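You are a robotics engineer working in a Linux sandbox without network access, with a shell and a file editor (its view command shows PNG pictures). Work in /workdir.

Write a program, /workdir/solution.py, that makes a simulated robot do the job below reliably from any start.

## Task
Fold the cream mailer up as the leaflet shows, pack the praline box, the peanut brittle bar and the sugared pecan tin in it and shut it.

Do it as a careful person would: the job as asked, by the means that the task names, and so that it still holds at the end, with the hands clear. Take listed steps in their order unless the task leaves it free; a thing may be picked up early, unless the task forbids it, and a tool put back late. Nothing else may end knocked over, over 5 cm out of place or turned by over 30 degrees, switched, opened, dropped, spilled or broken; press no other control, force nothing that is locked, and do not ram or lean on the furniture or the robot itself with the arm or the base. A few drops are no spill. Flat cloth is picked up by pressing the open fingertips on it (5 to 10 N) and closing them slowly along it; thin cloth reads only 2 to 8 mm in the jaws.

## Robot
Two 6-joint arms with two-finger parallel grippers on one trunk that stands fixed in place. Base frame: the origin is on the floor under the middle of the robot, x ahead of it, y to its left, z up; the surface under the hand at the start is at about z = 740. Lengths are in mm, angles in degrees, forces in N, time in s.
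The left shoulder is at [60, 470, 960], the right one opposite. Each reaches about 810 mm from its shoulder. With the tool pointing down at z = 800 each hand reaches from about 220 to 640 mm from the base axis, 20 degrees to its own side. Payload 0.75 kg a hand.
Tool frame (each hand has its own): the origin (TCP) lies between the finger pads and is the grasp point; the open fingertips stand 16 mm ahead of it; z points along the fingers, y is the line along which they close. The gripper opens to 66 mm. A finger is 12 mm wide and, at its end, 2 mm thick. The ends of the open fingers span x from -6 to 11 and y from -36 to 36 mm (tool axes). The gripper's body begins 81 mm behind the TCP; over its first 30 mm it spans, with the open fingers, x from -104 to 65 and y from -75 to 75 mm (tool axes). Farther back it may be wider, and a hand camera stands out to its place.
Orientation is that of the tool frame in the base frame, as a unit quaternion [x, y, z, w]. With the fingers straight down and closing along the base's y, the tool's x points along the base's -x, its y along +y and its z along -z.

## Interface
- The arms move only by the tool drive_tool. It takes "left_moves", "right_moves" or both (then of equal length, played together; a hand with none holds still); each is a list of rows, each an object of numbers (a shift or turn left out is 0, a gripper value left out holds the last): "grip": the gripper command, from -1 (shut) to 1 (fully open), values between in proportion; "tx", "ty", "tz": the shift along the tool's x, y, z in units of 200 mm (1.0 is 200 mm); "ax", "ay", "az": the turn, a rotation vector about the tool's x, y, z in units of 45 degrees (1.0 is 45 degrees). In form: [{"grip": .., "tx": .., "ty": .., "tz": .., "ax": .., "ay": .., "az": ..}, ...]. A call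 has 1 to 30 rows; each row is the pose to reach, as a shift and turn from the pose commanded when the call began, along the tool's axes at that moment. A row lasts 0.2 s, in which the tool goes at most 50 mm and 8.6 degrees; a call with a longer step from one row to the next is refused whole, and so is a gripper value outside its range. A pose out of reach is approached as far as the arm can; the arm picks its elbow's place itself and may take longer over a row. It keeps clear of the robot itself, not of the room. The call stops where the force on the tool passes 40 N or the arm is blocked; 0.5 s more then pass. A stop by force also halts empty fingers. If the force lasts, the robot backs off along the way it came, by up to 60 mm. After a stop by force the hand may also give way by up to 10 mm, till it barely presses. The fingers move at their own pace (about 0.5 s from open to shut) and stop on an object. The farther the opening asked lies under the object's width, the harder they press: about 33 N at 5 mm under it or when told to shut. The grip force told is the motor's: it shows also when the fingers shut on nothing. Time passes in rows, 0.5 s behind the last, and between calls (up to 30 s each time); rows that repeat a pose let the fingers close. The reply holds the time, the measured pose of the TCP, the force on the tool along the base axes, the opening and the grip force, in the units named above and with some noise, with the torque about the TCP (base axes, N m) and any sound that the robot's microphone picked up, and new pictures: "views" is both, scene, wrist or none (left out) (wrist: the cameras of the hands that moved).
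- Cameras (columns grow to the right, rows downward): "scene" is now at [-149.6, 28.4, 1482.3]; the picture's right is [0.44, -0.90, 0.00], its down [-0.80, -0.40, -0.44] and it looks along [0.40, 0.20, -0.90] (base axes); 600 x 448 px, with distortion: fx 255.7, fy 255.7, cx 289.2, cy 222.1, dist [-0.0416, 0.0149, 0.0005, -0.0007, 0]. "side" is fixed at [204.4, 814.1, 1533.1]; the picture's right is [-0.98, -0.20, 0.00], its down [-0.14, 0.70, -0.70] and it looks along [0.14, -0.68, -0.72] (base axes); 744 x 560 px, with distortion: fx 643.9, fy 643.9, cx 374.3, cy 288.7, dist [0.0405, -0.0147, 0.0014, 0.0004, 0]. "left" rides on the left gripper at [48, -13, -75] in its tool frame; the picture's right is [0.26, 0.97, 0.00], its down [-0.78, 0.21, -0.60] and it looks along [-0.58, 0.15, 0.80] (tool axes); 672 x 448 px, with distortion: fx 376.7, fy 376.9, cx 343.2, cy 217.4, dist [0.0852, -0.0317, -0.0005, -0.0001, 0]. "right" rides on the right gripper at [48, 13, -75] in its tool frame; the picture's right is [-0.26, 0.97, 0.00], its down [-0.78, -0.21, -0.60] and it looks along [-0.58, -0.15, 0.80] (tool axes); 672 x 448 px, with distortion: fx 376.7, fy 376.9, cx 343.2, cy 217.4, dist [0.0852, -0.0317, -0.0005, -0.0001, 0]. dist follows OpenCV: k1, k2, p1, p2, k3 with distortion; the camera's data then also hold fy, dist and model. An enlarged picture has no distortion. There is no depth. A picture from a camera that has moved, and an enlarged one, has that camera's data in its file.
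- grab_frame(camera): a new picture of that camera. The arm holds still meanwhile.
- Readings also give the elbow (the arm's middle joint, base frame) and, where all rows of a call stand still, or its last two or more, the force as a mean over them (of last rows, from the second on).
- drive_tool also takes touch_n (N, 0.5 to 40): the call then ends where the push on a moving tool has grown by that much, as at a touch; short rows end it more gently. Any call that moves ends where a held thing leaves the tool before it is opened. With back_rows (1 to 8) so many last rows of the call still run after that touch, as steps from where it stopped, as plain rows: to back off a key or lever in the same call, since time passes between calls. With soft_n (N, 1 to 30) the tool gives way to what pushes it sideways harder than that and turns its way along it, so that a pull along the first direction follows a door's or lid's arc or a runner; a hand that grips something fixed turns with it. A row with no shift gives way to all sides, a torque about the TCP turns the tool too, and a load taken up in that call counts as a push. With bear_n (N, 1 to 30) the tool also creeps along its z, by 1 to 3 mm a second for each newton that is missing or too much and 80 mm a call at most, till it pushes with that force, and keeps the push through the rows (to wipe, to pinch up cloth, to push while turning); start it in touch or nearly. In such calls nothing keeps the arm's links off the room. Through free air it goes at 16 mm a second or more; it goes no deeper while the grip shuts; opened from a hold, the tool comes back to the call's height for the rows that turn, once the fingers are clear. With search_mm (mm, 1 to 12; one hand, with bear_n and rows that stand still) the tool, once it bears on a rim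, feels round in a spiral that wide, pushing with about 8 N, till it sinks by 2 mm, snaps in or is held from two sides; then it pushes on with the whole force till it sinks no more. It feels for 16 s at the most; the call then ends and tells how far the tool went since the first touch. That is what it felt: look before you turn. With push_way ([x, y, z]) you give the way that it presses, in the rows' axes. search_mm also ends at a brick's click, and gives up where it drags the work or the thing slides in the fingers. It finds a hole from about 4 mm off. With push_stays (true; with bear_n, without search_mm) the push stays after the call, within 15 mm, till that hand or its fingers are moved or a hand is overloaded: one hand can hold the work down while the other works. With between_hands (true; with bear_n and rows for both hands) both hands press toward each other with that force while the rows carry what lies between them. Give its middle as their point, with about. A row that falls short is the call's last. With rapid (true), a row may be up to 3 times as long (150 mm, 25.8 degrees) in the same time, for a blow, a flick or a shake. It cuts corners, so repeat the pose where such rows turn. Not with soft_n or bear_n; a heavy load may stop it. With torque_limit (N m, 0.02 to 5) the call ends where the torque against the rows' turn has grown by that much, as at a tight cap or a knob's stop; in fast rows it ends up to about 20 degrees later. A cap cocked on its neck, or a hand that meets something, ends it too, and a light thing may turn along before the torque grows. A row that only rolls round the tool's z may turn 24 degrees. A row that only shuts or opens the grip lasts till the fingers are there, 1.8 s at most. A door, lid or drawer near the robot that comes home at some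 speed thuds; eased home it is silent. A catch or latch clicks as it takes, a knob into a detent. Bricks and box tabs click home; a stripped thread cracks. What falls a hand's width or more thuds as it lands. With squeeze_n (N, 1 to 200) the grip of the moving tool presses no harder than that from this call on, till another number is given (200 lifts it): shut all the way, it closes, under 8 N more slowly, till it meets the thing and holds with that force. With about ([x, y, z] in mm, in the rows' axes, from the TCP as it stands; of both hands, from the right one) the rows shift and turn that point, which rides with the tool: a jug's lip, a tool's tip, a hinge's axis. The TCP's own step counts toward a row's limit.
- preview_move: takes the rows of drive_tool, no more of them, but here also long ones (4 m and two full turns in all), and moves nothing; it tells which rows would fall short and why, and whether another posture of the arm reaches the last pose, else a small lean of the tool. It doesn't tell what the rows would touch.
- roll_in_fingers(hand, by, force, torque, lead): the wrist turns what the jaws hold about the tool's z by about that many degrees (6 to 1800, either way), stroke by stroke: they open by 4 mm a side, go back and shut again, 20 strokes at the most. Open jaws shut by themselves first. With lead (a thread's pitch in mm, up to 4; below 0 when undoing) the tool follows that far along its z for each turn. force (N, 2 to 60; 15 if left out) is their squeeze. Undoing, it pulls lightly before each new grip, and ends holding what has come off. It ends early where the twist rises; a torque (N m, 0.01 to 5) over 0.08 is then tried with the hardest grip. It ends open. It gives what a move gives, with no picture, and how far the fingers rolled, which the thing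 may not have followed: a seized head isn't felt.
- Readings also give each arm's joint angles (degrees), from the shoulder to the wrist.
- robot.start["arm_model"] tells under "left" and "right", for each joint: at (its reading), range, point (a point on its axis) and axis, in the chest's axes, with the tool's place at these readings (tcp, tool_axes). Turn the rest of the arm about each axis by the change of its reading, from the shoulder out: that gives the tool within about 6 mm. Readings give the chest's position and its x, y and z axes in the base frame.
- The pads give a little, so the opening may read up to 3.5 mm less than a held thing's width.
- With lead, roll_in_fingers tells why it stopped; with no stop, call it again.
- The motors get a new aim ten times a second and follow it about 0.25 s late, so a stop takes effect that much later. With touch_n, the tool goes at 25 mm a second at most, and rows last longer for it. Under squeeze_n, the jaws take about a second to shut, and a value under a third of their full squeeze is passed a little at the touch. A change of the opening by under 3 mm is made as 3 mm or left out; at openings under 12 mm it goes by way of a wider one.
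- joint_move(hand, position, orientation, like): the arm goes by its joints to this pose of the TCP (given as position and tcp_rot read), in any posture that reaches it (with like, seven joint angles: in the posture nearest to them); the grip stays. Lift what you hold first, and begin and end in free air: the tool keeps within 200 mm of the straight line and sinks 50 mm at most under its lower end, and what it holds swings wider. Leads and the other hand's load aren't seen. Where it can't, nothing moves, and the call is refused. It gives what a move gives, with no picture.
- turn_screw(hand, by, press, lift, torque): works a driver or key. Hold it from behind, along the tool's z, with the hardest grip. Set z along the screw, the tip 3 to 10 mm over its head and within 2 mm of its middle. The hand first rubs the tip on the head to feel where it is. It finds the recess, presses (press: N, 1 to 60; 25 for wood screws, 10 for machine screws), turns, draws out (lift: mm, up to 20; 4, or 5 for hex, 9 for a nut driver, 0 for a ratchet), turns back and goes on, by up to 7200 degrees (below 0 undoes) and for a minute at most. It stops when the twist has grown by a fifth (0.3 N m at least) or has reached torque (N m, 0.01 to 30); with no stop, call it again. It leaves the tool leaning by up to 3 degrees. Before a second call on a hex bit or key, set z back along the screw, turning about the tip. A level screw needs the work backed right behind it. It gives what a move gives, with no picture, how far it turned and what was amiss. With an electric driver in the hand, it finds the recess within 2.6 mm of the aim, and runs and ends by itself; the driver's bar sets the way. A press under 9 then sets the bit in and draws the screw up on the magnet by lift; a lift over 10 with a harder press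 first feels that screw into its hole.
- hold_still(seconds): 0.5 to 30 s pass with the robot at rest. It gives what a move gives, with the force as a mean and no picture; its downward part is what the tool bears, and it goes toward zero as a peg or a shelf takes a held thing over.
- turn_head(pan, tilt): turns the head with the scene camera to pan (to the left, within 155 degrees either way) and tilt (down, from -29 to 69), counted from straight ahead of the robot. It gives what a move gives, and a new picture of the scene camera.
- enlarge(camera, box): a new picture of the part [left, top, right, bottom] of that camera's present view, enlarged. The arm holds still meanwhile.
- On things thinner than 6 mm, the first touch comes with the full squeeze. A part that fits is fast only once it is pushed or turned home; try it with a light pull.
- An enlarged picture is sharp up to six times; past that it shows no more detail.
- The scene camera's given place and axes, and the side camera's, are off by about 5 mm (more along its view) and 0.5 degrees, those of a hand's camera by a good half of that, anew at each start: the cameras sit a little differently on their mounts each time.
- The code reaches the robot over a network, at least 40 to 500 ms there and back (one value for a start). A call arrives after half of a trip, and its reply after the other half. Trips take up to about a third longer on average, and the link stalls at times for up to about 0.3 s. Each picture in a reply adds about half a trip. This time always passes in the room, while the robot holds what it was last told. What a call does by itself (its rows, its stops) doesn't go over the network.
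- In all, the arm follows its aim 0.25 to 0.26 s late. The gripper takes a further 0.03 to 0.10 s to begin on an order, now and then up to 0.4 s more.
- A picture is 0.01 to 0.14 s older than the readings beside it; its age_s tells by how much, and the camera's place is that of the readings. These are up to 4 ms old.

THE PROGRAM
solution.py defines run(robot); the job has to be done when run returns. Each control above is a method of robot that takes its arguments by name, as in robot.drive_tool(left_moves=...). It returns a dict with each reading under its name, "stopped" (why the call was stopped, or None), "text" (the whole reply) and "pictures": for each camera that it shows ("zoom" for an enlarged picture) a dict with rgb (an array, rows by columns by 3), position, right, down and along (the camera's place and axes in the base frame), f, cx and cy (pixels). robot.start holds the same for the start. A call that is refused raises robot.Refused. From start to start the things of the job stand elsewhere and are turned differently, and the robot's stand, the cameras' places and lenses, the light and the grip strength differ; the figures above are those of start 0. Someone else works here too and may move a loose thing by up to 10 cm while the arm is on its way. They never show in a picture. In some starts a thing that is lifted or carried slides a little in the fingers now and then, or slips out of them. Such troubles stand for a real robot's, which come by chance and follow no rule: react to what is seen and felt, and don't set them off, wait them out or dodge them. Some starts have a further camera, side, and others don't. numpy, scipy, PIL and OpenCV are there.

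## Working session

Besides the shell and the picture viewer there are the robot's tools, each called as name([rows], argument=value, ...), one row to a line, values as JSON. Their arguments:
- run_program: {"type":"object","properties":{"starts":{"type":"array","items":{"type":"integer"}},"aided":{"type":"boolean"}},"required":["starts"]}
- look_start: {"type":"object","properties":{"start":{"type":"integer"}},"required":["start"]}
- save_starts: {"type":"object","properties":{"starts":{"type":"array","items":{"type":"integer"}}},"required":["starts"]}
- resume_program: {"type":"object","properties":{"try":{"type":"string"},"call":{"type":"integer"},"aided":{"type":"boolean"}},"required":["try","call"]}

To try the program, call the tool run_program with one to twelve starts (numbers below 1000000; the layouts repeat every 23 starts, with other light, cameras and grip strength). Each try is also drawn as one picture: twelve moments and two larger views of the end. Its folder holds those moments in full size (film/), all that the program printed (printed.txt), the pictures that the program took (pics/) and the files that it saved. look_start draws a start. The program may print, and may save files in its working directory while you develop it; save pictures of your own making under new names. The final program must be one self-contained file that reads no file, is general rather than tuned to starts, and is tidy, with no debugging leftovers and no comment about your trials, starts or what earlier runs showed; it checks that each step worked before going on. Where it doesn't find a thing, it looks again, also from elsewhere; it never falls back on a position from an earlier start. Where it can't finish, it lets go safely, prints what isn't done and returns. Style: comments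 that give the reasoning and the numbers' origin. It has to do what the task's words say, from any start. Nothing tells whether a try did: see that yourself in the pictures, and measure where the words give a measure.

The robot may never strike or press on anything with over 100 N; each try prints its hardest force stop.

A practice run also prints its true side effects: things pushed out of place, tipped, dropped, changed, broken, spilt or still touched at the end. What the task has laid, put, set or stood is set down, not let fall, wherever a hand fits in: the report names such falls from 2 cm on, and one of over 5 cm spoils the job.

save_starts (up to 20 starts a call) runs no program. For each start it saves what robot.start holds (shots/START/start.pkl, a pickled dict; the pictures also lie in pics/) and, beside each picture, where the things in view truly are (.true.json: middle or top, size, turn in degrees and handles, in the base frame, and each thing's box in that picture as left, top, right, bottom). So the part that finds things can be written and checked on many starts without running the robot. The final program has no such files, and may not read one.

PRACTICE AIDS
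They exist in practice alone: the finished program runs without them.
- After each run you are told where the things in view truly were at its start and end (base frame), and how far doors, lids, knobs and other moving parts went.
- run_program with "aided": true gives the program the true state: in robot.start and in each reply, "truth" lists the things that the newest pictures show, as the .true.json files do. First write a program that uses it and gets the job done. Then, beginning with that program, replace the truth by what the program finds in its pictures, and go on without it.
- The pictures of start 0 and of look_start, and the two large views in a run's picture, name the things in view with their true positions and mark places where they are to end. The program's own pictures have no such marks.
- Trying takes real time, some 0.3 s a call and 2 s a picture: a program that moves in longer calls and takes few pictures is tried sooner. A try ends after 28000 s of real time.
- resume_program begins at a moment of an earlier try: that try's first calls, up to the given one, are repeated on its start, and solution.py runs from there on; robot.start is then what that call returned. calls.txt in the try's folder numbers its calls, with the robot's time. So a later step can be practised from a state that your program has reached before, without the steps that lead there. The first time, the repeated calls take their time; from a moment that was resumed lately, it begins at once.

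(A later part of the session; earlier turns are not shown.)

```bash
cd /workdir; cat src/a_motion.py src/b_mailer.py
```

```text
import re

import cv2
import numpy as np
from scipy.ndimage import map_coordinates
from scipy.optimize import least_squares
from scipy.spatial.transform import Rotation

HANDS = ("left", "right")
# +1 for the right arm; also the side of the mailer (its x) that the hand works on.
SIDE = {"left": -1, "right": 1}
OTHER = {"left": "right", "right": "left"}
X, Y, Z = np.eye(3)


class Trouble(Exception):
    """A step did not work out."""


# ------------------------------------------------------------------ geometry

def unit(v):
    v = np.asarray(v, float)
    return v / np.linalg.norm(v)


def sin(a):
    return np.sin(np.radians(a))


def cos(a):
    return np.cos(np.radians(a))


def wrap(a, period=360):
    return (a + period / 2) % period - period / 2


def bearing(v):
    return np.degrees(np.arctan2(v[1], v[0]))


def rot(v):
    return cv2.Rodrigues(np.radians(np.asarray(v, float)))[0]


def rotvec(R):
    return Rotation.from_matrix(R).as_rotvec(degrees=True)


def rot_z(a):
    c, s = cos(a), sin(a)
    return np.array([[c, -s, 0], [s, c, 0], [0, 0, 1]])


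def rot_y(a):
    c, s = cos(a), sin(a)
    return np.array([[c, 0, s], [0, 1, 0], [-s, 0, c]])


def axes(z, y, camera=None):
    """The tool's axes with the fingers along z, closing as nearly along y as they can.

    Of the two ways to do so, that with the hand camera toward `camera` is taken.
    """
    z = unit(z)
    y = unit(y - z * np.dot(y, z))
    if camera is not None and np.cross(y, z) @ camera < 0:
        y = -y
    return np.c_[np.cross(y, z), y, z]


# ------------------------------------------------------------------ the arms

TIP = np.array([4.0, 0.0, 15.0])        # middle of the fingertips' ends, from the TCP
UPPER_ARM = np.array([59.55, 0.0, 300.0])   # links as arm_model gives them
FOREARM = 300.0
HAND = TIP + [0, 0, 199.74]
JOINT_LOW = np.array([-170, -100, 22, -170, 8, -172])
JOINT_HIGH = np.array([170, 69.3, 172, 170, 123, 172])
# Degrees by which each joint gives way to 1 N m of push and of the arm's own weight,
# from readings against commands.
GIVE = np.array([0.38, 0.22, 0.25, 0.9, 0.45, 2.3])
SAG = np.array([0.25, 0.15, 0.165, 0.9, 0.55, 0.5])


def shoulder(hand):
    return np.array([60.0, -470.0 * SIDE[hand], 960.0])


def chain(hand, q):
    """Fingertip point, tool axes, and a point on and the direction of each joint's axis."""
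    m = SIDE[hand]
    waist = rot_z(m * q[0])
    fore = waist @ rot_y(q[1] + q[2])
    rolled = fore @ rot_z(m * q[3])
    R = rolled @ rot_y(q[4]) @ rot_z(m * q[5])
    root = shoulder(hand)
    elbow = root + waist @ rot_y(q[1]) @ UPPER_ARM
    wrist = elbow + FOREARM * fore[:, 2]
    points = np.array([root, root, elbow, wrist, wrist, wrist])
    ways = np.array([m * Z, waist[:, 1], waist[:, 1], m * fore[:, 2], rolled[:, 1], m * R[:, 2]])
    return wrist + R @ HAND, R, points, ways


def forward(hand, q):
    return chain(hand, q)[:2]


def inverse(hand, p, R):
    """Joint angles for a fingertip pose, elbow up and wrist bent forward."""
    m = SIDE[hand]
    w = p - R @ HAND - shoulder(hand)
    upper = np.linalg.norm(UPPER_ARM)
    crank = np.arctan2(UPPER_ARM[0], UPPER_ARM[2])
    bend = np.arccos(np.clip((w @ w - upper ** 2 - FOREARM ** 2) / (2 * upper * FOREARM), -1, 1))
    lean = (np.arctan2(np.hypot(w[0], w[1]), w[2])
            - np.arctan2(FOREARM * np.sin(bend), upper + FOREARM * np.cos(bend)))
    yaw = np.arctan2(w[1], w[0])
    W = (rot_z(np.degrees(yaw)) @ rot_y(np.degrees(lean + bend))).T @ R
    return np.degrees([m * yaw, lean - crank, bend + crank, m * np.arctan2(W[1, 2], W[0, 2]),
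                       np.arccos(np.clip(W[2, 2], -1, 1)), m * np.arctan2(W[2, 1], -W[2, 0])])


def joint_room(q):
    """Degrees left to the nearest joint limit (a stretched elbow is one); below 0 out of reach."""
    return min((q - JOINT_LOW).min(), (JOINT_HIGH - q).min())


def joint_loads(hand, q, push):
    """Torques (N m) of the arm's weight, and those needed to push with the fingertips."""
    p, R, points, ways = chain(hand, q)
    root, elbow, wrist = points[1:4]
    weight = np.zeros(6)
    # Masses (kg) and their places are fitted to the sag that the readings show.
    for joints, mass, at in ((2, 0.8, root + 0.62 * (elbow - root)),
                             (3, 0.9, elbow + 0.63 * (wrist - elbow)),
                             (6, 0.75, wrist + R @ [-15, 0, 70])):
        weight[:joints] += (np.cross(at - points, -9.81e-3 * mass * Z) * ways).sum(1)[:joints]
    return weight, (np.cross(p - points, push) * ways).sum(1) / 1000


class Way:
    """A point on a hand's way. What is left out stays as it was, but for push (N), which ends."""

    def __init__(self, p=None, R=None, width=None, push=(0, 0, 0), step=None, loose=False):
        self.loose = loose
        self.p = None if p is None else np.array(p, float)
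        self.R, self.width, self.step = R, width, step
        self.push = np.array(push, float)


class Arm:
    """Turns true fingertip poses into the commands that bring the soft arm there."""

    def __init__(self, hand, reading):
        self.hand = hand
        self.zero = np.zeros(6)             # true joint angles minus those read
        self.shift = np.zeros(3)            # what is then still missing to the true fingertips
        self.width = reading[hand + "_width"]
        self.restart(*self.read(reading))

    def read(self, reading):
        R = Rotation.from_quat(reading[self.hand + "_tcp_rot"]).as_matrix()
        return reading[self.hand + "_position"] + R @ TIP, R

    def true(self, reading):
        return self.pose(inverse(self.hand, *self.read(reading)))

    def pose(self, q):
        p, R = forward(self.hand, q + self.zero)
        return p + self.shift, R

    def joints(self, p, R, like=None, loose=False):
        """With `like`, the last joint stays on that posture's side of its stop, and short of it."""
        q = inverse(self.hand, p - self.shift, R) - self.zero
        roll = wrap(q[5]) if like is None else like[5] + wrap(q[5] - like[5])
        q[5] = np.clip(roll, JOINT_LOW[5] + 0.5, JOINT_HIGH[5] - 0.5)
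        if abs(q[5] - roll) > 12 and not loose:
            q[5] = roll
        return q

    def restart(self, p, R):
        self.sent = (p, R)
        self.q = inverse(self.hand, p, R)
        self.lead = np.zeros(6)
        self.push = np.zeros(3)

    @property
    def aim(self):
        return self.pose(self.q)

    def command(self, q, lead, push):
        """The pose to ask for: ahead by the sag, by the friction and by what the push needs."""
        weight, pushing = joint_loads(self.hand, q, push)
        friction = np.array([0.27, 0.25, 0.3, 0.1, 0.06, 0.3]) + [0, 0.06, 0.07, 0, 0, 0] * abs(weight)
        return forward(self.hand, q + GIVE * pushing - SAG * weight + friction * lead)

    def plan(self, ways, step):
        """One state for each row: joints, friction lead, push, opening and the pose to ask for."""
        (p, R), q, lead, push, width = self.aim, self.q, self.lead, self.push, self.width
        rows = []
        for way in ways:
            shift = np.zeros(3) if way.p is None else way.p - p
            turn = np.zeros(3) if way.R is None else rotvec(R.T @ way.R)
            width = width if way.width is None else way.width
            n = int(max(np.linalg.norm(shift) / (way.step or step), np.linalg.norm(turn) / 5.5,
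                        np.linalg.norm(way.push - push) / 6) - 1e-3) + 1
            times = np.arange(1, n + 1.0)
            if np.linalg.norm(shift) > 13 * n:
                # From speed the soft joints overshoot by millimetres and stick there: ease off.
                times = np.r_[times[:-1], n - 0.4, n - 0.12, n]
            for t in times / n:
                new = self.joints(p + t * shift, R @ rot(t * turn), q, way.loose)
                if joint_room(new) < min(0, joint_room(q)) or abs(new - q).max() > 45:
                    raise Trouble(f"the {self.hand} arm does not reach {np.round(p + t * shift)}, joints {np.round(new)}")
                now = push + t * (way.push - push)
                # A joint that turns back by 0.2 degrees is led through its friction band;
                # at rest against something the friction fades.
                resting = way.p is None and way.R is None and now.any()
                lead, q = np.clip(lead + (new - q) / 0.1, -1, 1) * (not resting), new
                last, new = rows[-1][4] if rows else self.sent, self.command(q, lead, now)
                swing = rotvec(last[1].T @ new[1])
                parts = int(max(np.linalg.norm(new[0] - last[0]) / 45, np.linalg.norm(swing) / 8)) + 1
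                for u in np.arange(1, parts + 1) / parts:      # keeps within a row's limits
                    rows.append((q, lead, now, width, (last[0] + u * (new[0] - last[0]), last[1] @ rot(u * swing))))
            p, R, push = p + shift, R @ rot(turn), way.push
        return rows

    def as_row(self, state):
        (p0, R0), (p, R) = self.sent, state[4]
        shift = R0.T @ (p - R @ TIP - p0 + R0 @ TIP) / 200
        values = [*shift, *rotvec(R0.T @ R) / 45, np.clip(state[3] / 33 - 1, -1, 1)]
        return dict(zip(("tx", "ty", "tz", "ax", "ay", "az", "grip"), map(float, values)))


class Rig:
    """Both arms and the newest reading."""

    def __init__(self, robot):
        self.robot = robot
        self.reading = robot.start
        self.arm = {hand: Arm(hand, robot.start) for hand in HANDS}

    def call(self, name, **arguments):
        # A reply that is only a picture has no readings; the last ones then stand.
        self.reading = {**self.reading, **getattr(self.robot, name)(**arguments)}
        return self.reading

    def where(self, hand):
        return self.arm[hand].true(self.reading)

    def jump(self, hand, p, R, like=None):
        """By the joints, through free air. It also makes the commanded pose known again."""
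        arm = self.arm[hand]
        q = arm.joints(np.asarray(p, float), R, like, True)
        lead = np.clip((q - inverse(hand, *arm.read(self.reading))) / 0.5, -1, 1)
        p, R = arm.command(q, lead, np.zeros(3))
        self.call("joint_move", hand=hand, position=(p - R @ TIP).tolist(),
                  orientation=Rotation.from_matrix(R).as_quat().tolist(),
                  like=np.insert(q, 2, 0).tolist())
        arm.q, arm.lead, arm.push, arm.sent = q, lead, np.zeros(3), (p, R)

    def move(self, hand, *ways, **options):
        return self.move_both({hand: ways}, **options)

    def move_both(self, ways, step=24, **options):
        plans = {hand: self.arm[hand].plan(way, step) for hand, way in ways.items()}
        count = max(map(len, plans.values()))
        first = 0
        while first < count:
            rows = {}
            for hand, plan in plans.items():
                arm = self.arm[hand]
                part = [plan[min(i, len(plan) - 1)] for i in range(first, min(count, first + 30))]
                rows[hand + "_moves"] = [arm.as_row(state) for state in part]
                arm.q, arm.lead, arm.push, arm.width, arm.sent = part[-1]
            verdict = self.robot.preview_move(**rows)["text"]
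            if "fall short" in verdict:
                raise Trouble(verdict)
            stop = self.call("drive_tool", **rows, **options)["stopped"]
            if not stop:
                first += 30
                continue
            for hand in plans:
                self.arm[hand].restart(*self.arm[hand].read(self.reading))
            # Card that yields between the fingers is reported as lost; the way then goes on.
            if "left the tool" not in stop:
                raise Trouble("the arm was stopped: " + stop)
            print('   slip', stop[:40])
            first += max(int(re.search(r"row (\d+)", stop)[1]) - 1, 0)
        return self.reading


# ------------------------------------------------------------------ the mailer
# Its frame: the middle of the floor panel's underside; x along the long side, y toward the
# lid, z up. All outlines are measured from pictures of the flat blank.

CARD = 3.0


def mirrored(half):
    return half + [(-x, y) for x, y in half[::-1]]


def make_panels():
    """name: (parent, a point of the crease, its axis, outline when flat). Parents come first."""
    panels = {
        "floor": (None, (0, 0), X, mirrored([(93.3, -44), (93.3, 44)])),
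        "front": ("floor", (0, -44), -X, mirrored(
            [(0, -95.3), (5.5, -96.7), (9.7, -100.8), (11.2, -106.2), (89.8, -106.2), (89.8, -44)])),
        "back": ("floor", (0, 44), X, mirrored([(89.8, 44), (89.8, 107.3)])),
        "lid": ("back", (0, 107.3), X, mirrored([(82.1, 107.3), (82.1, 191.8)])),
        "tuck": ("lid", (0, 191.8), X, mirrored(
            [(76.8, 191.8), (76.9, 226), (75.4, 234.6), (70.5, 242), (63, 246.7), (54.5, 248.1)])),
    }
    ear = [(89.8, 47), (124.7, 47.2), (128.5, 51), (128.5, 88.7), (104, 103.3), (89.8, 104.4)]
    sides = {
        "outer": ("floor", 93.3, [(93.3, -44), (97, -45.1), (155.4, -45.1), (155.4, 45.1), (97, 45.1), (93.3, 44)]),
        "top": ("outer", 156.4, [(155.4, -40.8), (163.1, -40.8), (163.1, 40.8), (155.4, 40.8)]),
        "inner": ("top", 163.1, [(163.1, -40.8), (221.4, -37.7), (221.4, -10), (224, -8),
                                 (224, 8), (221.4, 10), (221.4, 37.7), (163.1, 40.8)]),
        "front ear": ("front", 89.8, [(x, -y) for x, y in ear]),
        "back ear": ("back", 89.8, ear),
        "wing": ("lid", 82.1, [(82.1, 109.8), (91, 111), (100, 114.2), (109, 119.5), (118, 126.8),
                               (126.5, 135.6), (134.8, 146), (134.8, 165.9), (82.1, 184.6)]),
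    }
    for hand, side in SIDE.items():
        for name, (parent, x, outline) in sides.items():
            parent = f"{hand} {parent}" if parent in sides else parent
            panels[f"{hand} {name}"] = (parent, (side * x, 0), -side * Y, [(side * u, v) for u, v in outline])
    return {name: (parent, np.array([*point, CARD / 2]), axis, np.array(outline, float))
            for name, (parent, point, axis, outline) in panels.items()}


PANELS = make_panels()
CREASES = list(PANELS)[1:]


class Mailer:
    """Where the mailer stands and how far each crease is folded (0 flat, 90 square)."""

    def __init__(self, origin, R, angles=None):
        self.origin, self.R = np.array(origin, float), R
        self.angles = {**dict.fromkeys(CREASES, 0.0), **(angles or {})}

    def folded(self, angles):
        return Mailer(self.origin, self.R, {**self.angles, **angles})

    def at(self, *p):
        return self.origin + self.R @ np.array(p, float)

    def local(self, p):
        return (p - self.origin) @ self.R

    @property
    def yaw(self):
        return np.degrees(np.arctan2(self.R[1, 0], self.R[0, 0]))

    def frames(self):
        """For each panel (R, t): a point p of the flat blank now lies at R p + t."""
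        frames = {"floor": (self.R, self.origin)}
        for name in CREASES:
            parent, point, axis, _ = PANELS[name]
            R, t = frames[parent]
            turned = R @ rot(axis * self.angles[name])
            frames[name] = (turned, t + R @ point - turned @ point)
        return frames

    def on(self, name, *p):
        R, t = self.frames()[name]
        return R @ np.array(p, float) + t
```

```bash
cd /workdir; cat src/c_vision.py src/d_eyes.py
```

```text
# ------------------------------------------------------------------ pictures

TABLE = 740.0


class View:
    """A picture with its camera; `camera` (axes, place) replaces the one that was read."""

    def __init__(self, picture, camera=None):
        self.rgb = cv2.GaussianBlur(picture["rgb"].astype(np.float32), (0, 0), 0.8)
        self.size = np.array(self.rgb.shape[1::-1])
        self.f = np.array([picture["f"], picture.get("fy", picture["f"])])
        self.centre = np.array([picture["cx"], picture["cy"]]) - 0.5     # pixel centres at whole numbers
        self.dist = np.array(picture.get("dist", np.zeros(5)), float)
        self.camera = camera or camera_of(picture)
        red, green, blue = cv2.split(self.rgb)
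        # Card is the brightest thing in view, and wood differs from it most in blue.
        self.light = (green + 2 * blue) / 3
        self.light /= max(np.percentile(self.light, 99), 120)
        # The robot is dark and has no colour.
        dark = (red - blue < 0.3 * red + 3) & (abs(red - green) < 0.12 * red + 4) & (self.light < 0.4) | (red + green < 70)
        self.dark = cv2.morphologyEx(dark.astype(np.uint8), cv2.MORPH_OPEN, np.ones((4, 4)))

    def pixels(self, P, camera=None):
        R, origin = camera or self.camera
        c = (P - origin) @ R
        depth = np.maximum(c[..., 2], 1)
        x, y = np.clip(c[..., 0] / depth, -1.6, 1.6), np.clip(c[..., 1] / depth, -1.6, 1.6)
        k1, k2, p1, p2, _ = self.dist
        r = x * x + y * y
        k = 1 + r * (k1 + k2 * np.minimum(r, 1.5))
        return np.stack([x * k + 2 * p1 * x * y + p2 * (r + 2 * x * x),
                         y * k + 2 * p2 * x * y + p1 * (r + 2 * y * y)], -1) * self.f + self.centre

    def sample(self, image, uv, outside=0):
        uv = uv.astype(np.float32)
        return cv2.remap(image.astype(np.float32), uv[..., 0], uv[..., 1], cv2.INTER_LINEAR, borderValue=outside)


def camera_of(picture):
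    R = np.c_[picture["right"], picture["down"], picture["along"]]
    return Rotation.from_matrix(R).as_matrix(), np.array(picture["position"], float)


def nudged(camera, x):
    """The camera after a turn x[:3] and a shift x[3:6] in its own axes."""
    return camera[0] @ rot(x[:3]), camera[1] + camera[0] @ x[3:6]


class Plan:
    """A grid of square cells on a level plane; rows run along the base's x, columns along its y."""

    def __init__(self, low, high, cell, z=TABLE):
        self.low, self.cell = np.array(low[:2], float), cell
        x, y = np.meshgrid(np.arange(low[0], high[0], cell), np.arange(low[1], high[1], cell), indexing="ij")
        self.points = np.stack([x, y, np.full_like(x, z)], -1).astype(float)

    def seen(self, view, image):
        return view.sample(image, view.pixels(self.points))

    def filled(self, *polygons):
        mask = np.zeros(self.points.shape[:2], np.uint8)
        for polygon in polygons:
            cv2.fillPoly(mask, [np.int32(16 * (polygon[:, 1::-1] - self.low[::-1]) / self.cell)], 1, shift=4)
        return mask

    def match(self, score, shape, yaws, band):
        """Best place and yaw for shape(yaw): score high within it and low in a band round it."""
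        half = int(max(abs(np.vstack(shape(yaw))[:, :2]).max() for yaw in yaws) / self.cell + band / self.cell) + 1
        stamp = Plan(-half * self.cell * np.ones(2), (half + 0.5) * self.cell * np.ones(2), self.cell)
        score = cv2.copyMakeBorder(score, *[half] * 4, cv2.BORDER_CONSTANT)
        best = (-np.inf,)
        for yaw in yaws:
            inner = stamp.filled(*shape(yaw))
            outer = cv2.distanceTransform(1 - inner, cv2.DIST_L2, 3) * self.cell < band
            ring = outer - inner.astype(np.float32)
            fit = cv2.matchTemplate(score, np.float32(inner / inner.sum() - ring / ring.sum()) / 2, cv2.TM_CCORR)
            if fit.max() > best[0]:
                best = (fit.max(), self.points.reshape(-1, 3)[fit.argmax()], yaw)
        return best


def align(view, outline, spread, reaches, x=None):
    """Fits parameters, known to `spread`, so that a model's edges fall on the picture's.

    outline(x) gives the edges that show at x: a function from parameters to their pixels, their
    outward normals and the sign of their step in brightness (0 if unknown). Each edge point is
    drawn to the steps within `reach` pixels along its normal, the nearer the stronger.
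    Gives the parameters, their covariance and the number of edge points found and sought.
    """
    spread = np.array(spread, float)
    x = np.zeros(len(spread)) if x is None else np.array(x, float)
    for reach in reaches:
        pixels, normals, signs = outline(x)
        uv = pixels(x)
        if len(uv) < 4:
            return x, np.diag(spread ** 2), 0, 0
        J = np.stack([((pixels(x + d / 100) - uv) * normals).sum(1) * 100 for d in np.diag(spread)], 1)
        t = np.arange(-reach, reach + 0.1, 0.5)
        steps, clear = edge_steps(view, uv, normals, signs, t)
        change = np.zeros(len(x))
        for width in reach * np.array([0.5, 0.4, 0.3, 0.25, 0.25, 0.25]):
            pull = steps * np.exp(-0.5 * ((t - (J @ change)[:, None]) / width) ** 2)
            total = pull.sum(1) + 1e-9
            found = total / (total + 0.5)
            # Neighbouring points err alike, so each counts as if good to a few pixels only.
            weight = found / width ** 2
            knowledge = J.T @ (J * weight[:, None]) + np.eye(len(x))
            change = np.linalg.solve(knowledge, J.T @ (weight * (pull @ t) / total) - x / spread)
        x = x + change * spread
    return x, np.linalg.inv(knowledge) * np.outer(spread, spread), found.sum(), clear[:, len(t) // 2].sum()


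def edge_steps(view, uv, normals, signs, t):
    """How sharply brightness falls outward at the offsets t, and where the view of that is clear."""
    line = uv[:, None] + normals[:, None] * t[:, None]
    fall = view.sample(view.light, line - normals[:, None]) - view.sample(view.light, line + normals[:, None])
    clear = view.sample(cv2.erode(1 - view.dark, np.ones((9, 9)), borderValue=0), line) > 0.9
    # A card's edge against wood falls by over 0.1 in two pixels, grain and creases by under 0.04;
    # card against card shows only by its shading.
    step = np.where(signs[:, None], (fall * signs[:, None] - 0.03) / 0.1, (abs(fall) - 0.012) / 0.04)
    return np.maximum(step, 0) ** 2 * (clear | (signs[:, None] < 0)), clear


# ------------------------------------------------------------------ seeing the mailer

def make_rim():
    """Points along all panels' outlines: panel, place, outward way, and the crease they lie on."""
    rim = []
    for index, (name, (_, _, _, outline)) in enumerate(PANELS.items()):
        turning = np.sign(cv2.contourArea(np.float32(outline), True))
        for a, b in zip(outline, np.roll(outline, -1, 0)):
            length = np.linalg.norm(b - a)
            for u in (np.arange(round(length / 7)) + 0.5) / max(round(length / 7), 1):
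                p, out = a + u * (b - a), turning * np.array([b[1] - a[1], a[0] - b[0]]) / length
                beyond = panel_at(p + 0.6 * out)
                rim.append((index, *p, *out, -1 if beyond < 0 else max(index, beyond)))
    rim = np.array(rim)
    return rim[:, 0].astype(int), rim[:, 1:3], rim[:, 3:5], rim[:, 5].astype(int)


FLAT = Plan((-260, -140), (260, 280), 0.5)
PANEL_MAP = np.max([(i + 1) * FLAT.filled(panel[3]) for i, panel in enumerate(PANELS.values())], 0).astype(int) - 1


def panel_at(p):
    i = np.clip(np.round((p[..., :2] - FLAT.low) / FLAT.cell).astype(int), 0, np.array(PANEL_MAP.shape) - 1)
    return PANEL_MAP[i[..., 0], i[..., 1]]


RIM = make_rim()


def stacked(box):
    frames = box.frames()
    return np.array([frames[name][0] for name in PANELS]), np.array([frames[name][1] for name in PANELS])


def card_hit(R, t, eye, P):
    """How far in front of the points P the rays from the eye first meet card (-inf: not at all)."""
    start = np.einsum("ki,kij->kj", eye - t, R)[:, None]
    ray = np.einsum("ni,kij->knj", P - eye, R)
    share = (CARD / 2 - start[..., 2]) / np.where(abs(ray[..., 2]) < 1e-6, 1e-6, ray[..., 2])
    hit = (panel_at(np.clip(start + share[..., None] * ray, -999, 999)) == np.arange(len(R))[:, None]) & (share > 0)
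    return np.where(hit, 1 - share, -np.inf).max(0) * np.linalg.norm(P - eye, axis=1)


def mailer_outline(view, model):
    """For align(); model(x) gives the mailer and the camera."""

    def outline(x):
        box, camera = model(x)
        R, t = stacked(box)
        index, flat, out, crease = RIM
        A = R[index]
        P = np.einsum("nij,nj->ni", A, np.c_[flat, np.full(len(flat), CARD / 2)]) + t[index]
        outward = np.einsum("nij,nj->ni", A[:, :, :2], out)
        sight = P - camera[1]
        across = np.cross(np.cross(A[:, :, 2], outward), sight)
        across *= (np.sign((across * outward).sum(1)) / np.linalg.norm(across, axis=1))[:, None]
        # Of the card's two faces, the edge of that which sticks out farther is the outline.
        local = np.c_[flat, CARD * ((across * A[:, :, 2]).sum(1) > 0)]
        bent = abs(np.array([0, *box.angles.values(), 90]))[crease] > 25
        backed = card_hit(R, t, camera[1], P + 4 * across) > -np.inf
        uv = view.pixels(P, camera)
        keep = (bent & (card_hit(R, t, camera[1], P) < 5) & ((uv > -30) & (uv < view.size + 30)).all(1)
                & ~(backed & (P[:, 2] < TABLE + 4) & (crease < 0)))
        normals = view.pixels(P + np.cross(A[:, :, 2], outward), camera) - uv
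        normals = normals[:, ::-1] * [1, -1] / (np.linalg.norm(normals, axis=1)[:, None] + 1e-9)
        normals *= np.sign((normals * (view.pixels(P + across, camera) - uv)).sum(1))[:, None]
        index, local, normals, signs = index[keep], local[keep], normals[keep], 1 - backed[keep]

        def pixels(x):
            box, camera = model(x)
            R, t = stacked(box)
            # The last parameter is the blur by which a bright thing looks bigger.
            return view.pixels(np.einsum("nij,nj->ni", R[index], local) + t[index], camera) + x[-1] * signs[:, None] * normals

        return pixels, normals, signs

    return outline


def card_score(view):
    """Near 1 on card, near -1 on wood, 0 where the robot is in the way."""
    return np.clip((view.light - 0.72) / 0.1, -1, 1) * (1 - view.dark)


def find_blank(view):
    """The flat blank, wherever it lies, and the share of its outline that is seen there."""
    plan = Plan((150, -560), (760, 560), 4)
    shape = lambda yaw: [panel[3] @ rot_z(yaw)[:2, :2].T for panel in PANELS.values()]
    _, origin, yaw = plan.match(plan.seen(view, card_score(view)), shape, range(-180, 180, 3), 20)
    model = lambda x: (Mailer(origin + [x[0], x[1], 0], rot_z(yaw + x[2])), view.camera)
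    x, _, found, sought = align(view, mailer_outline(view, model), [8, 8, 4, 0.5], (12, 6, 4))
    return model(x)[0], found / max(sought, 100)


# ------------------------------------------------------------------ seeing the other things

ITEM_HEIGHT = 16.0
# Length, width, and the wrapper's range of hue and least saturation. The table's hue is 20 to 33.
ITEMS = {"praline box": (95, 50, (-85, 13), 0.1),
         "peanut brittle bar": (100, 40, (37, 66), 0.36),
         "sugared pecan tin": (53, 53, (72, 185), 0.14)}


def item_outline(name, yaw=0):
    length, width = ITEMS[name][:2]
    if length == width:
        a = np.arange(0, 360, 15)
        return np.c_[cos(a), sin(a)] * width / 2
    return np.array([[1, 1], [-1, 1], [-1, -1], [1, -1]]) * [length / 2, width / 2] @ rot_z(yaw)[:2, :2].T


def colour_score(view, hues, saturation):
    hue, strength, _ = cv2.split(cv2.cvtColor(view.rgb / 255, cv2.COLOR_RGB2HSV))
    within = np.ptp(hues) / 2 - abs(wrap(hue - np.mean(hues)))
    return np.clip(np.minimum(within / 3, (strength - saturation) / 0.05), -1, 1) * (1 - view.dark)


def find_item(view, name, low, high, z=TABLE):
    """Middle of the item's foot, its yaw, and how well it fits (1 at best); it stands at height z."""
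    score, middle = colour_score(view, *ITEMS[name][2:]), z + ITEM_HEIGHT / 2
    round_one = ITEMS[name][0] == ITEMS[name][1]
    plan = Plan(low, high, 3, middle)
    _, centre, yaw = plan.match(plan.seen(view, score), lambda yaw: [item_outline(name, yaw)],
                                [0] if round_one else range(0, 180, 10), 10)
    # Seen on the plane through its middle, the top and the foot are shifted opposite ways.
    sight = centre - view.camera[1]
    shift = sight[:2] / sight[2] * ITEM_HEIGHT / 2

    def shape(yaw):
        both = np.vstack([item_outline(name, yaw) + shift, item_outline(name, yaw) - shift])
        return [cv2.convexHull(np.float32(both))[:, 0]]

    plan = Plan(centre - 80, centre + 80, 1, middle)
    fit, centre, yaw = plan.match(plan.seen(view, score), shape, [0] if round_one else yaw + np.arange(-12, 13, 1.5), 6)
    return np.r_[centre[:2], z], yaw, fit


def hull_of(plan, mask):
    """The convex outline of the mask's biggest patch, in the base frame."""
    count, labels, stats, _ = cv2.connectedComponentsWithStats(mask)
    if count < 2:
        return None
    cells = np.argwhere(labels == 1 + stats[1:, cv2.CC_STAT_AREA].argmax())
    return cv2.convexHull(np.float32(cells * plan.cell + plan.low))[:, 0].astype(float)


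def depth_in(polygon, points):
    """How far inside a convex polygon each point lies; below 0 outside."""
    sides = np.roll(polygon, -1, 0) - polygon
    inward = sides[:, ::-1] * [-1, 1] / np.linalg.norm(sides, axis=1)[:, None]
    inward *= np.sign(cv2.contourArea(np.float32(polygon), True))
    return (np.asarray(points)[..., :2] @ inward.T - (polygon * inward).sum(1)).min(-1)


def blank_shape(box):
    return [box.origin[:2] + panel[3] @ box.R[:2, :2].T for panel in PANELS.values()]


def find_table(view, blank):
    """Outlines of the table top, as far as it is seen, and of the part that the leaflet hides."""
    plan = Plan((150, -700), (900, 700), 2)
    opened = lambda mask, size: cv2.morphologyEx(np.uint8(mask), cv2.MORPH_OPEN, np.ones((size, size)))
    on_blank = cv2.dilate(plan.filled(*blank_shape(blank)), np.ones((5, 5)))
    wood, red = plan.seen(view, colour_score(view, (8, 42), 0.15)) > 0, plan.seen(view, view.rgb[..., 0])
    wood &= (red > 0.55 * np.median(red[wood])) & (on_blank == 0)       # the table's front face is darker
    white = plan.seen(view, np.minimum(view.light - 0.6, -colour_score(view, (0, 360), 0.33))) > 0
    leaflet = cv2.morphologyEx(np.uint8(white & (on_blank == 0) & (plan.points[..., 0] > 500)), cv2.MORPH_CLOSE, np.ones((5, 5)))
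    table = hull_of(plan, opened(cv2.morphologyEx(np.uint8(wood), cv2.MORPH_CLOSE, np.ones((5, 5))), 9))
    return table, hull_of(plan, opened(leaflet, 4))


# ------------------------------------------------------------------ where the hands truly are

def finger_edges():
    """Points on the open fingers' outline as a hand camera sees it, and their ways (tool axes).

    The lines are fitted to the hand cameras' pictures; d is the distance behind the tip.
    """
    points, ways = [], []
    for s in (-1, 1):
        for d in range(2, 34, 2):
            points += [(-4.9 - 0.34 * d, s * (33 + 0.09 * d), -d), (5.1 + 0.21 * d, s * (33.6 + 0.43 * d), -d)]
            ways += [(0.34 * s, -0.09, s), (0.21 * s, 0.43, -s)]
        points += [(x, s * 33, 0) for x in np.linspace(-3.5, 3.5, 8)]
        ways += [(s, 0, 0)] * 8
    return np.array(points), np.array(ways)


def find_mount(view):
    """The hand camera's axes and place from the fingertips; view.camera holds their first guess."""
    points, ways = finger_edges()
    view.light = np.minimum(view.rgb[..., 0] / 180, 0.6)       # wood and card count alike here

    def outline(x):
        camera = nudged(view.camera, x)
        way = view.pixels(points + ways, camera) - view.pixels(points, camera)
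        normals = way[:, ::-1] * [1, -1] / np.linalg.norm(way, axis=1)[:, None]
        return lambda x: view.pixels(points, nudged(view.camera, x)), normals, -np.ones(len(points))

    x, _, found, _ = align(view, outline, [0.2, 0.2, 0.2, 2.5, 2.5, 4], (40, 24, 12, 6, 4))
    return nudged(view.camera, x), found / len(points)


def leaning(side, out, back):
    """Direction, in the mailer's frame, of fingers whose wrist leans to their own side and toward the lid."""
    return unit([-side * np.tan(np.radians(out)), -np.tan(np.radians(back)), -1])


WORK_YAW = -90      # the mailer is worked with its lid away from the robot
# Lean outward, lean back and the hand camera's bearing (0 ahead, 90 inward), like those of the work.
LOOKS = ((5, 0, -90), (0, -15, -45), (10, -20, 0), (25, 5, 0), (25, 0, 90), (50, 10, 80),
         (60, 0, 100), (15, 15, 150), (35, 5, 165))


class Eyes(Rig):
    """Looks at things, and learns where the cameras and the hands truly are."""

    def __init__(self, robot):
        super().__init__(robot)
        self.scene_error = np.zeros(6)
        self.mount = {}

    def park(self, hand):
        """Beside the table's middle, out of the scene camera's way."""
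        place = np.array([270, -SIDE[hand] * 480, 960])
        if np.linalg.norm(self.arm[hand].aim[0] - place) > 30:
            self.jump(hand, place, axes(-Z, Y))

    def face_table(self):
        self.scene = View(self.call("turn_head", pan=0, tilt=55)["pictures"]["scene"])

    def enlarged(self, points, margin=0):
        """A new, enlarged scene picture that holds these points."""
        uv = self.scene.pixels(np.array(points, float), nudged(self.scene.camera, self.scene_error))
        box = np.r_[np.maximum(uv.min(0) - margin, 0), np.minimum(uv.max(0) + margin, self.scene.size - 1)]
        picture = self.call("enlarge", camera="scene", box=[int(v) for v in box])["pictures"]["zoom"]
        return View(picture, nudged(camera_of(picture), self.scene_error))

    def overview(self):
        return self.enlarged([(x, y, TABLE) for x in (190, 850) for y in (-600, 600)])

    def look_flat(self):
        """Finds the flat blank, first roughly on the whole table and then from close."""
        for _ in range(3):
            self.box, seen = find_blank(self.overview())
            if seen > 0.55:
                view = self.enlarged(np.c_[RIM[1], np.zeros(len(RIM[1]))] @ self.box.R.T + self.box.origin, 8)
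                self.box, seen = find_blank(view)
            if seen > 0.55:
                return view
            for hand in HANDS:
                self.park(hand)
        raise Trouble("the flat mailer is not to be seen")

    def hand_view(self, hand, picture=None):
        """A new picture of the hand's camera, placed by the true fingertips."""
        picture = picture or self.call("grab_frame", camera=hand)["pictures"][hand]
        (p, R), mount = self.where(hand), self.mount[hand]
        return View(picture, (R @ mount[0], p + R @ mount[1]))

    def learn_mount(self, hand):
        for _ in range(3):
            picture = self.call("grab_frame", camera=hand)["pictures"][hand]
            (p, R), camera = self.arm[hand].read(self.reading), camera_of(picture)
            self.mount[hand], seen = find_mount(View(picture, (R.T @ camera[0], R.T @ (camera[1] - p))))
            if seen > 0.8:
                return
            # Black fingers show only against something bright.
            self.jump(hand, self.box.origin + [0, -SIDE[hand] * 100, 150], axes(-Z, Y))
        raise Trouble(f"the {hand} camera does not show its fingers")

    def sightings(self, hand):
        """From several postures: the joints as read, and the fingertips' pose as the blank shows it."""
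        s, mount, found = SIDE[hand], self.mount[hand], []
        target = np.array([380, 0, TABLE]) + np.clip(self.box.at(0, 45, 0) - [380, 0, TABLE], -60, 60)
        for out, back, turn in LOOKS:
            z, camera = rot_z(WORK_YAW) @ leaning(s, out, back), rot_z(s * turn) @ X
            R = axes(z, np.cross(z, camera), camera)
            # From 320 mm most of the blank fits the picture.
            p = target - R @ (320 * mount[0][:, 2] + mount[1])
            p[0], p[2] = min(p[0], 480), max(p[2], TABLE + 130)
            if joint_room(self.arm[hand].joints(p, R)) < 3:
                continue
            self.jump(hand, p, R)
            view, (p, R) = self.hand_view(hand), self.where(hand)

            def model(x):
                turned, moved = nudged((R, p), x)
                return self.box, (turned @ mount[0], moved + turned @ mount[1])

            x, spread, seen, sought = align(view, mailer_outline(view, model), [3, 3, 5, 12, 12, 12, 0.5],
                                            (60, 40, 24, 12, 6, 4, 4))
            if seen > max(35, 0.75 * sought):
                found.append((hand, inverse(hand, *self.arm[hand].read(self.reading)), nudged((R, p), x), spread[:6, :6]))
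        self.park(hand)
        return found

    def calibrate(self):
        """Finds each joint's zero and the scene camera's error, with the flat blank as the target."""
        for _ in range(3):
            before = self.box
            found = [sighting for hand in HANDS for sighting in self.sightings(hand)]
            view = self.look_flat()
            moved = np.linalg.norm(self.box.at(0, 200, 0) - before.at(0, 200, 0)) + np.linalg.norm(self.box.origin - before.origin)
            if moved < 4 and all(sum(s[0] == hand for s in found) >= 3 for hand in HANDS):
                break
        else:
            raise Trouble("the hand cameras do not show the blank well enough")

        def misfits(x):
            # The blank's own place is known only as well as the scene camera's.
            turn, out = rot_z(x[14]), [x / ([1, 1, 1, 2, 1.5, 4] * 2 + [8, 8, 1])]
            for hand, q, (seen_R, seen_p), spread in found:
                p, R = forward(hand, q + x[:12].reshape(2, 6)[HANDS.index(hand)])
                seen_R, seen_p = turn @ seen_R, before.origin + [x[12], x[13], 0] + turn @ (seen_p - before.origin)
                misfit = np.r_[rotvec(seen_R.T @ R), seen_R.T @ (p - seen_p)]
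                out.append(np.linalg.solve(np.linalg.cholesky(spread + np.diag([0.15] * 3 + [0.5] * 3) ** 2), misfit))
            return np.concatenate(out)

        x = least_squares(misfits, np.zeros(15), loss="soft_l1").x
        for hand, zero in zip(HANDS, x[:12].reshape(2, 6)):
            self.arm[hand].zero = zero
            self.arm[hand].shift = 1.2 * Z      # touches show the fingertips this much higher
        self.box = Mailer(before.origin + [x[12], x[13], 0], rot_z(x[14]) @ before.R)
        model = lambda x: (self.box, nudged(view.camera, x))
        self.scene_error = align(view, mailer_outline(view, model), [0.5, 0.5, 0.5, 4, 4, 7, 0.3], (40, 24, 12, 6, 4, 4))[0][:6]
```

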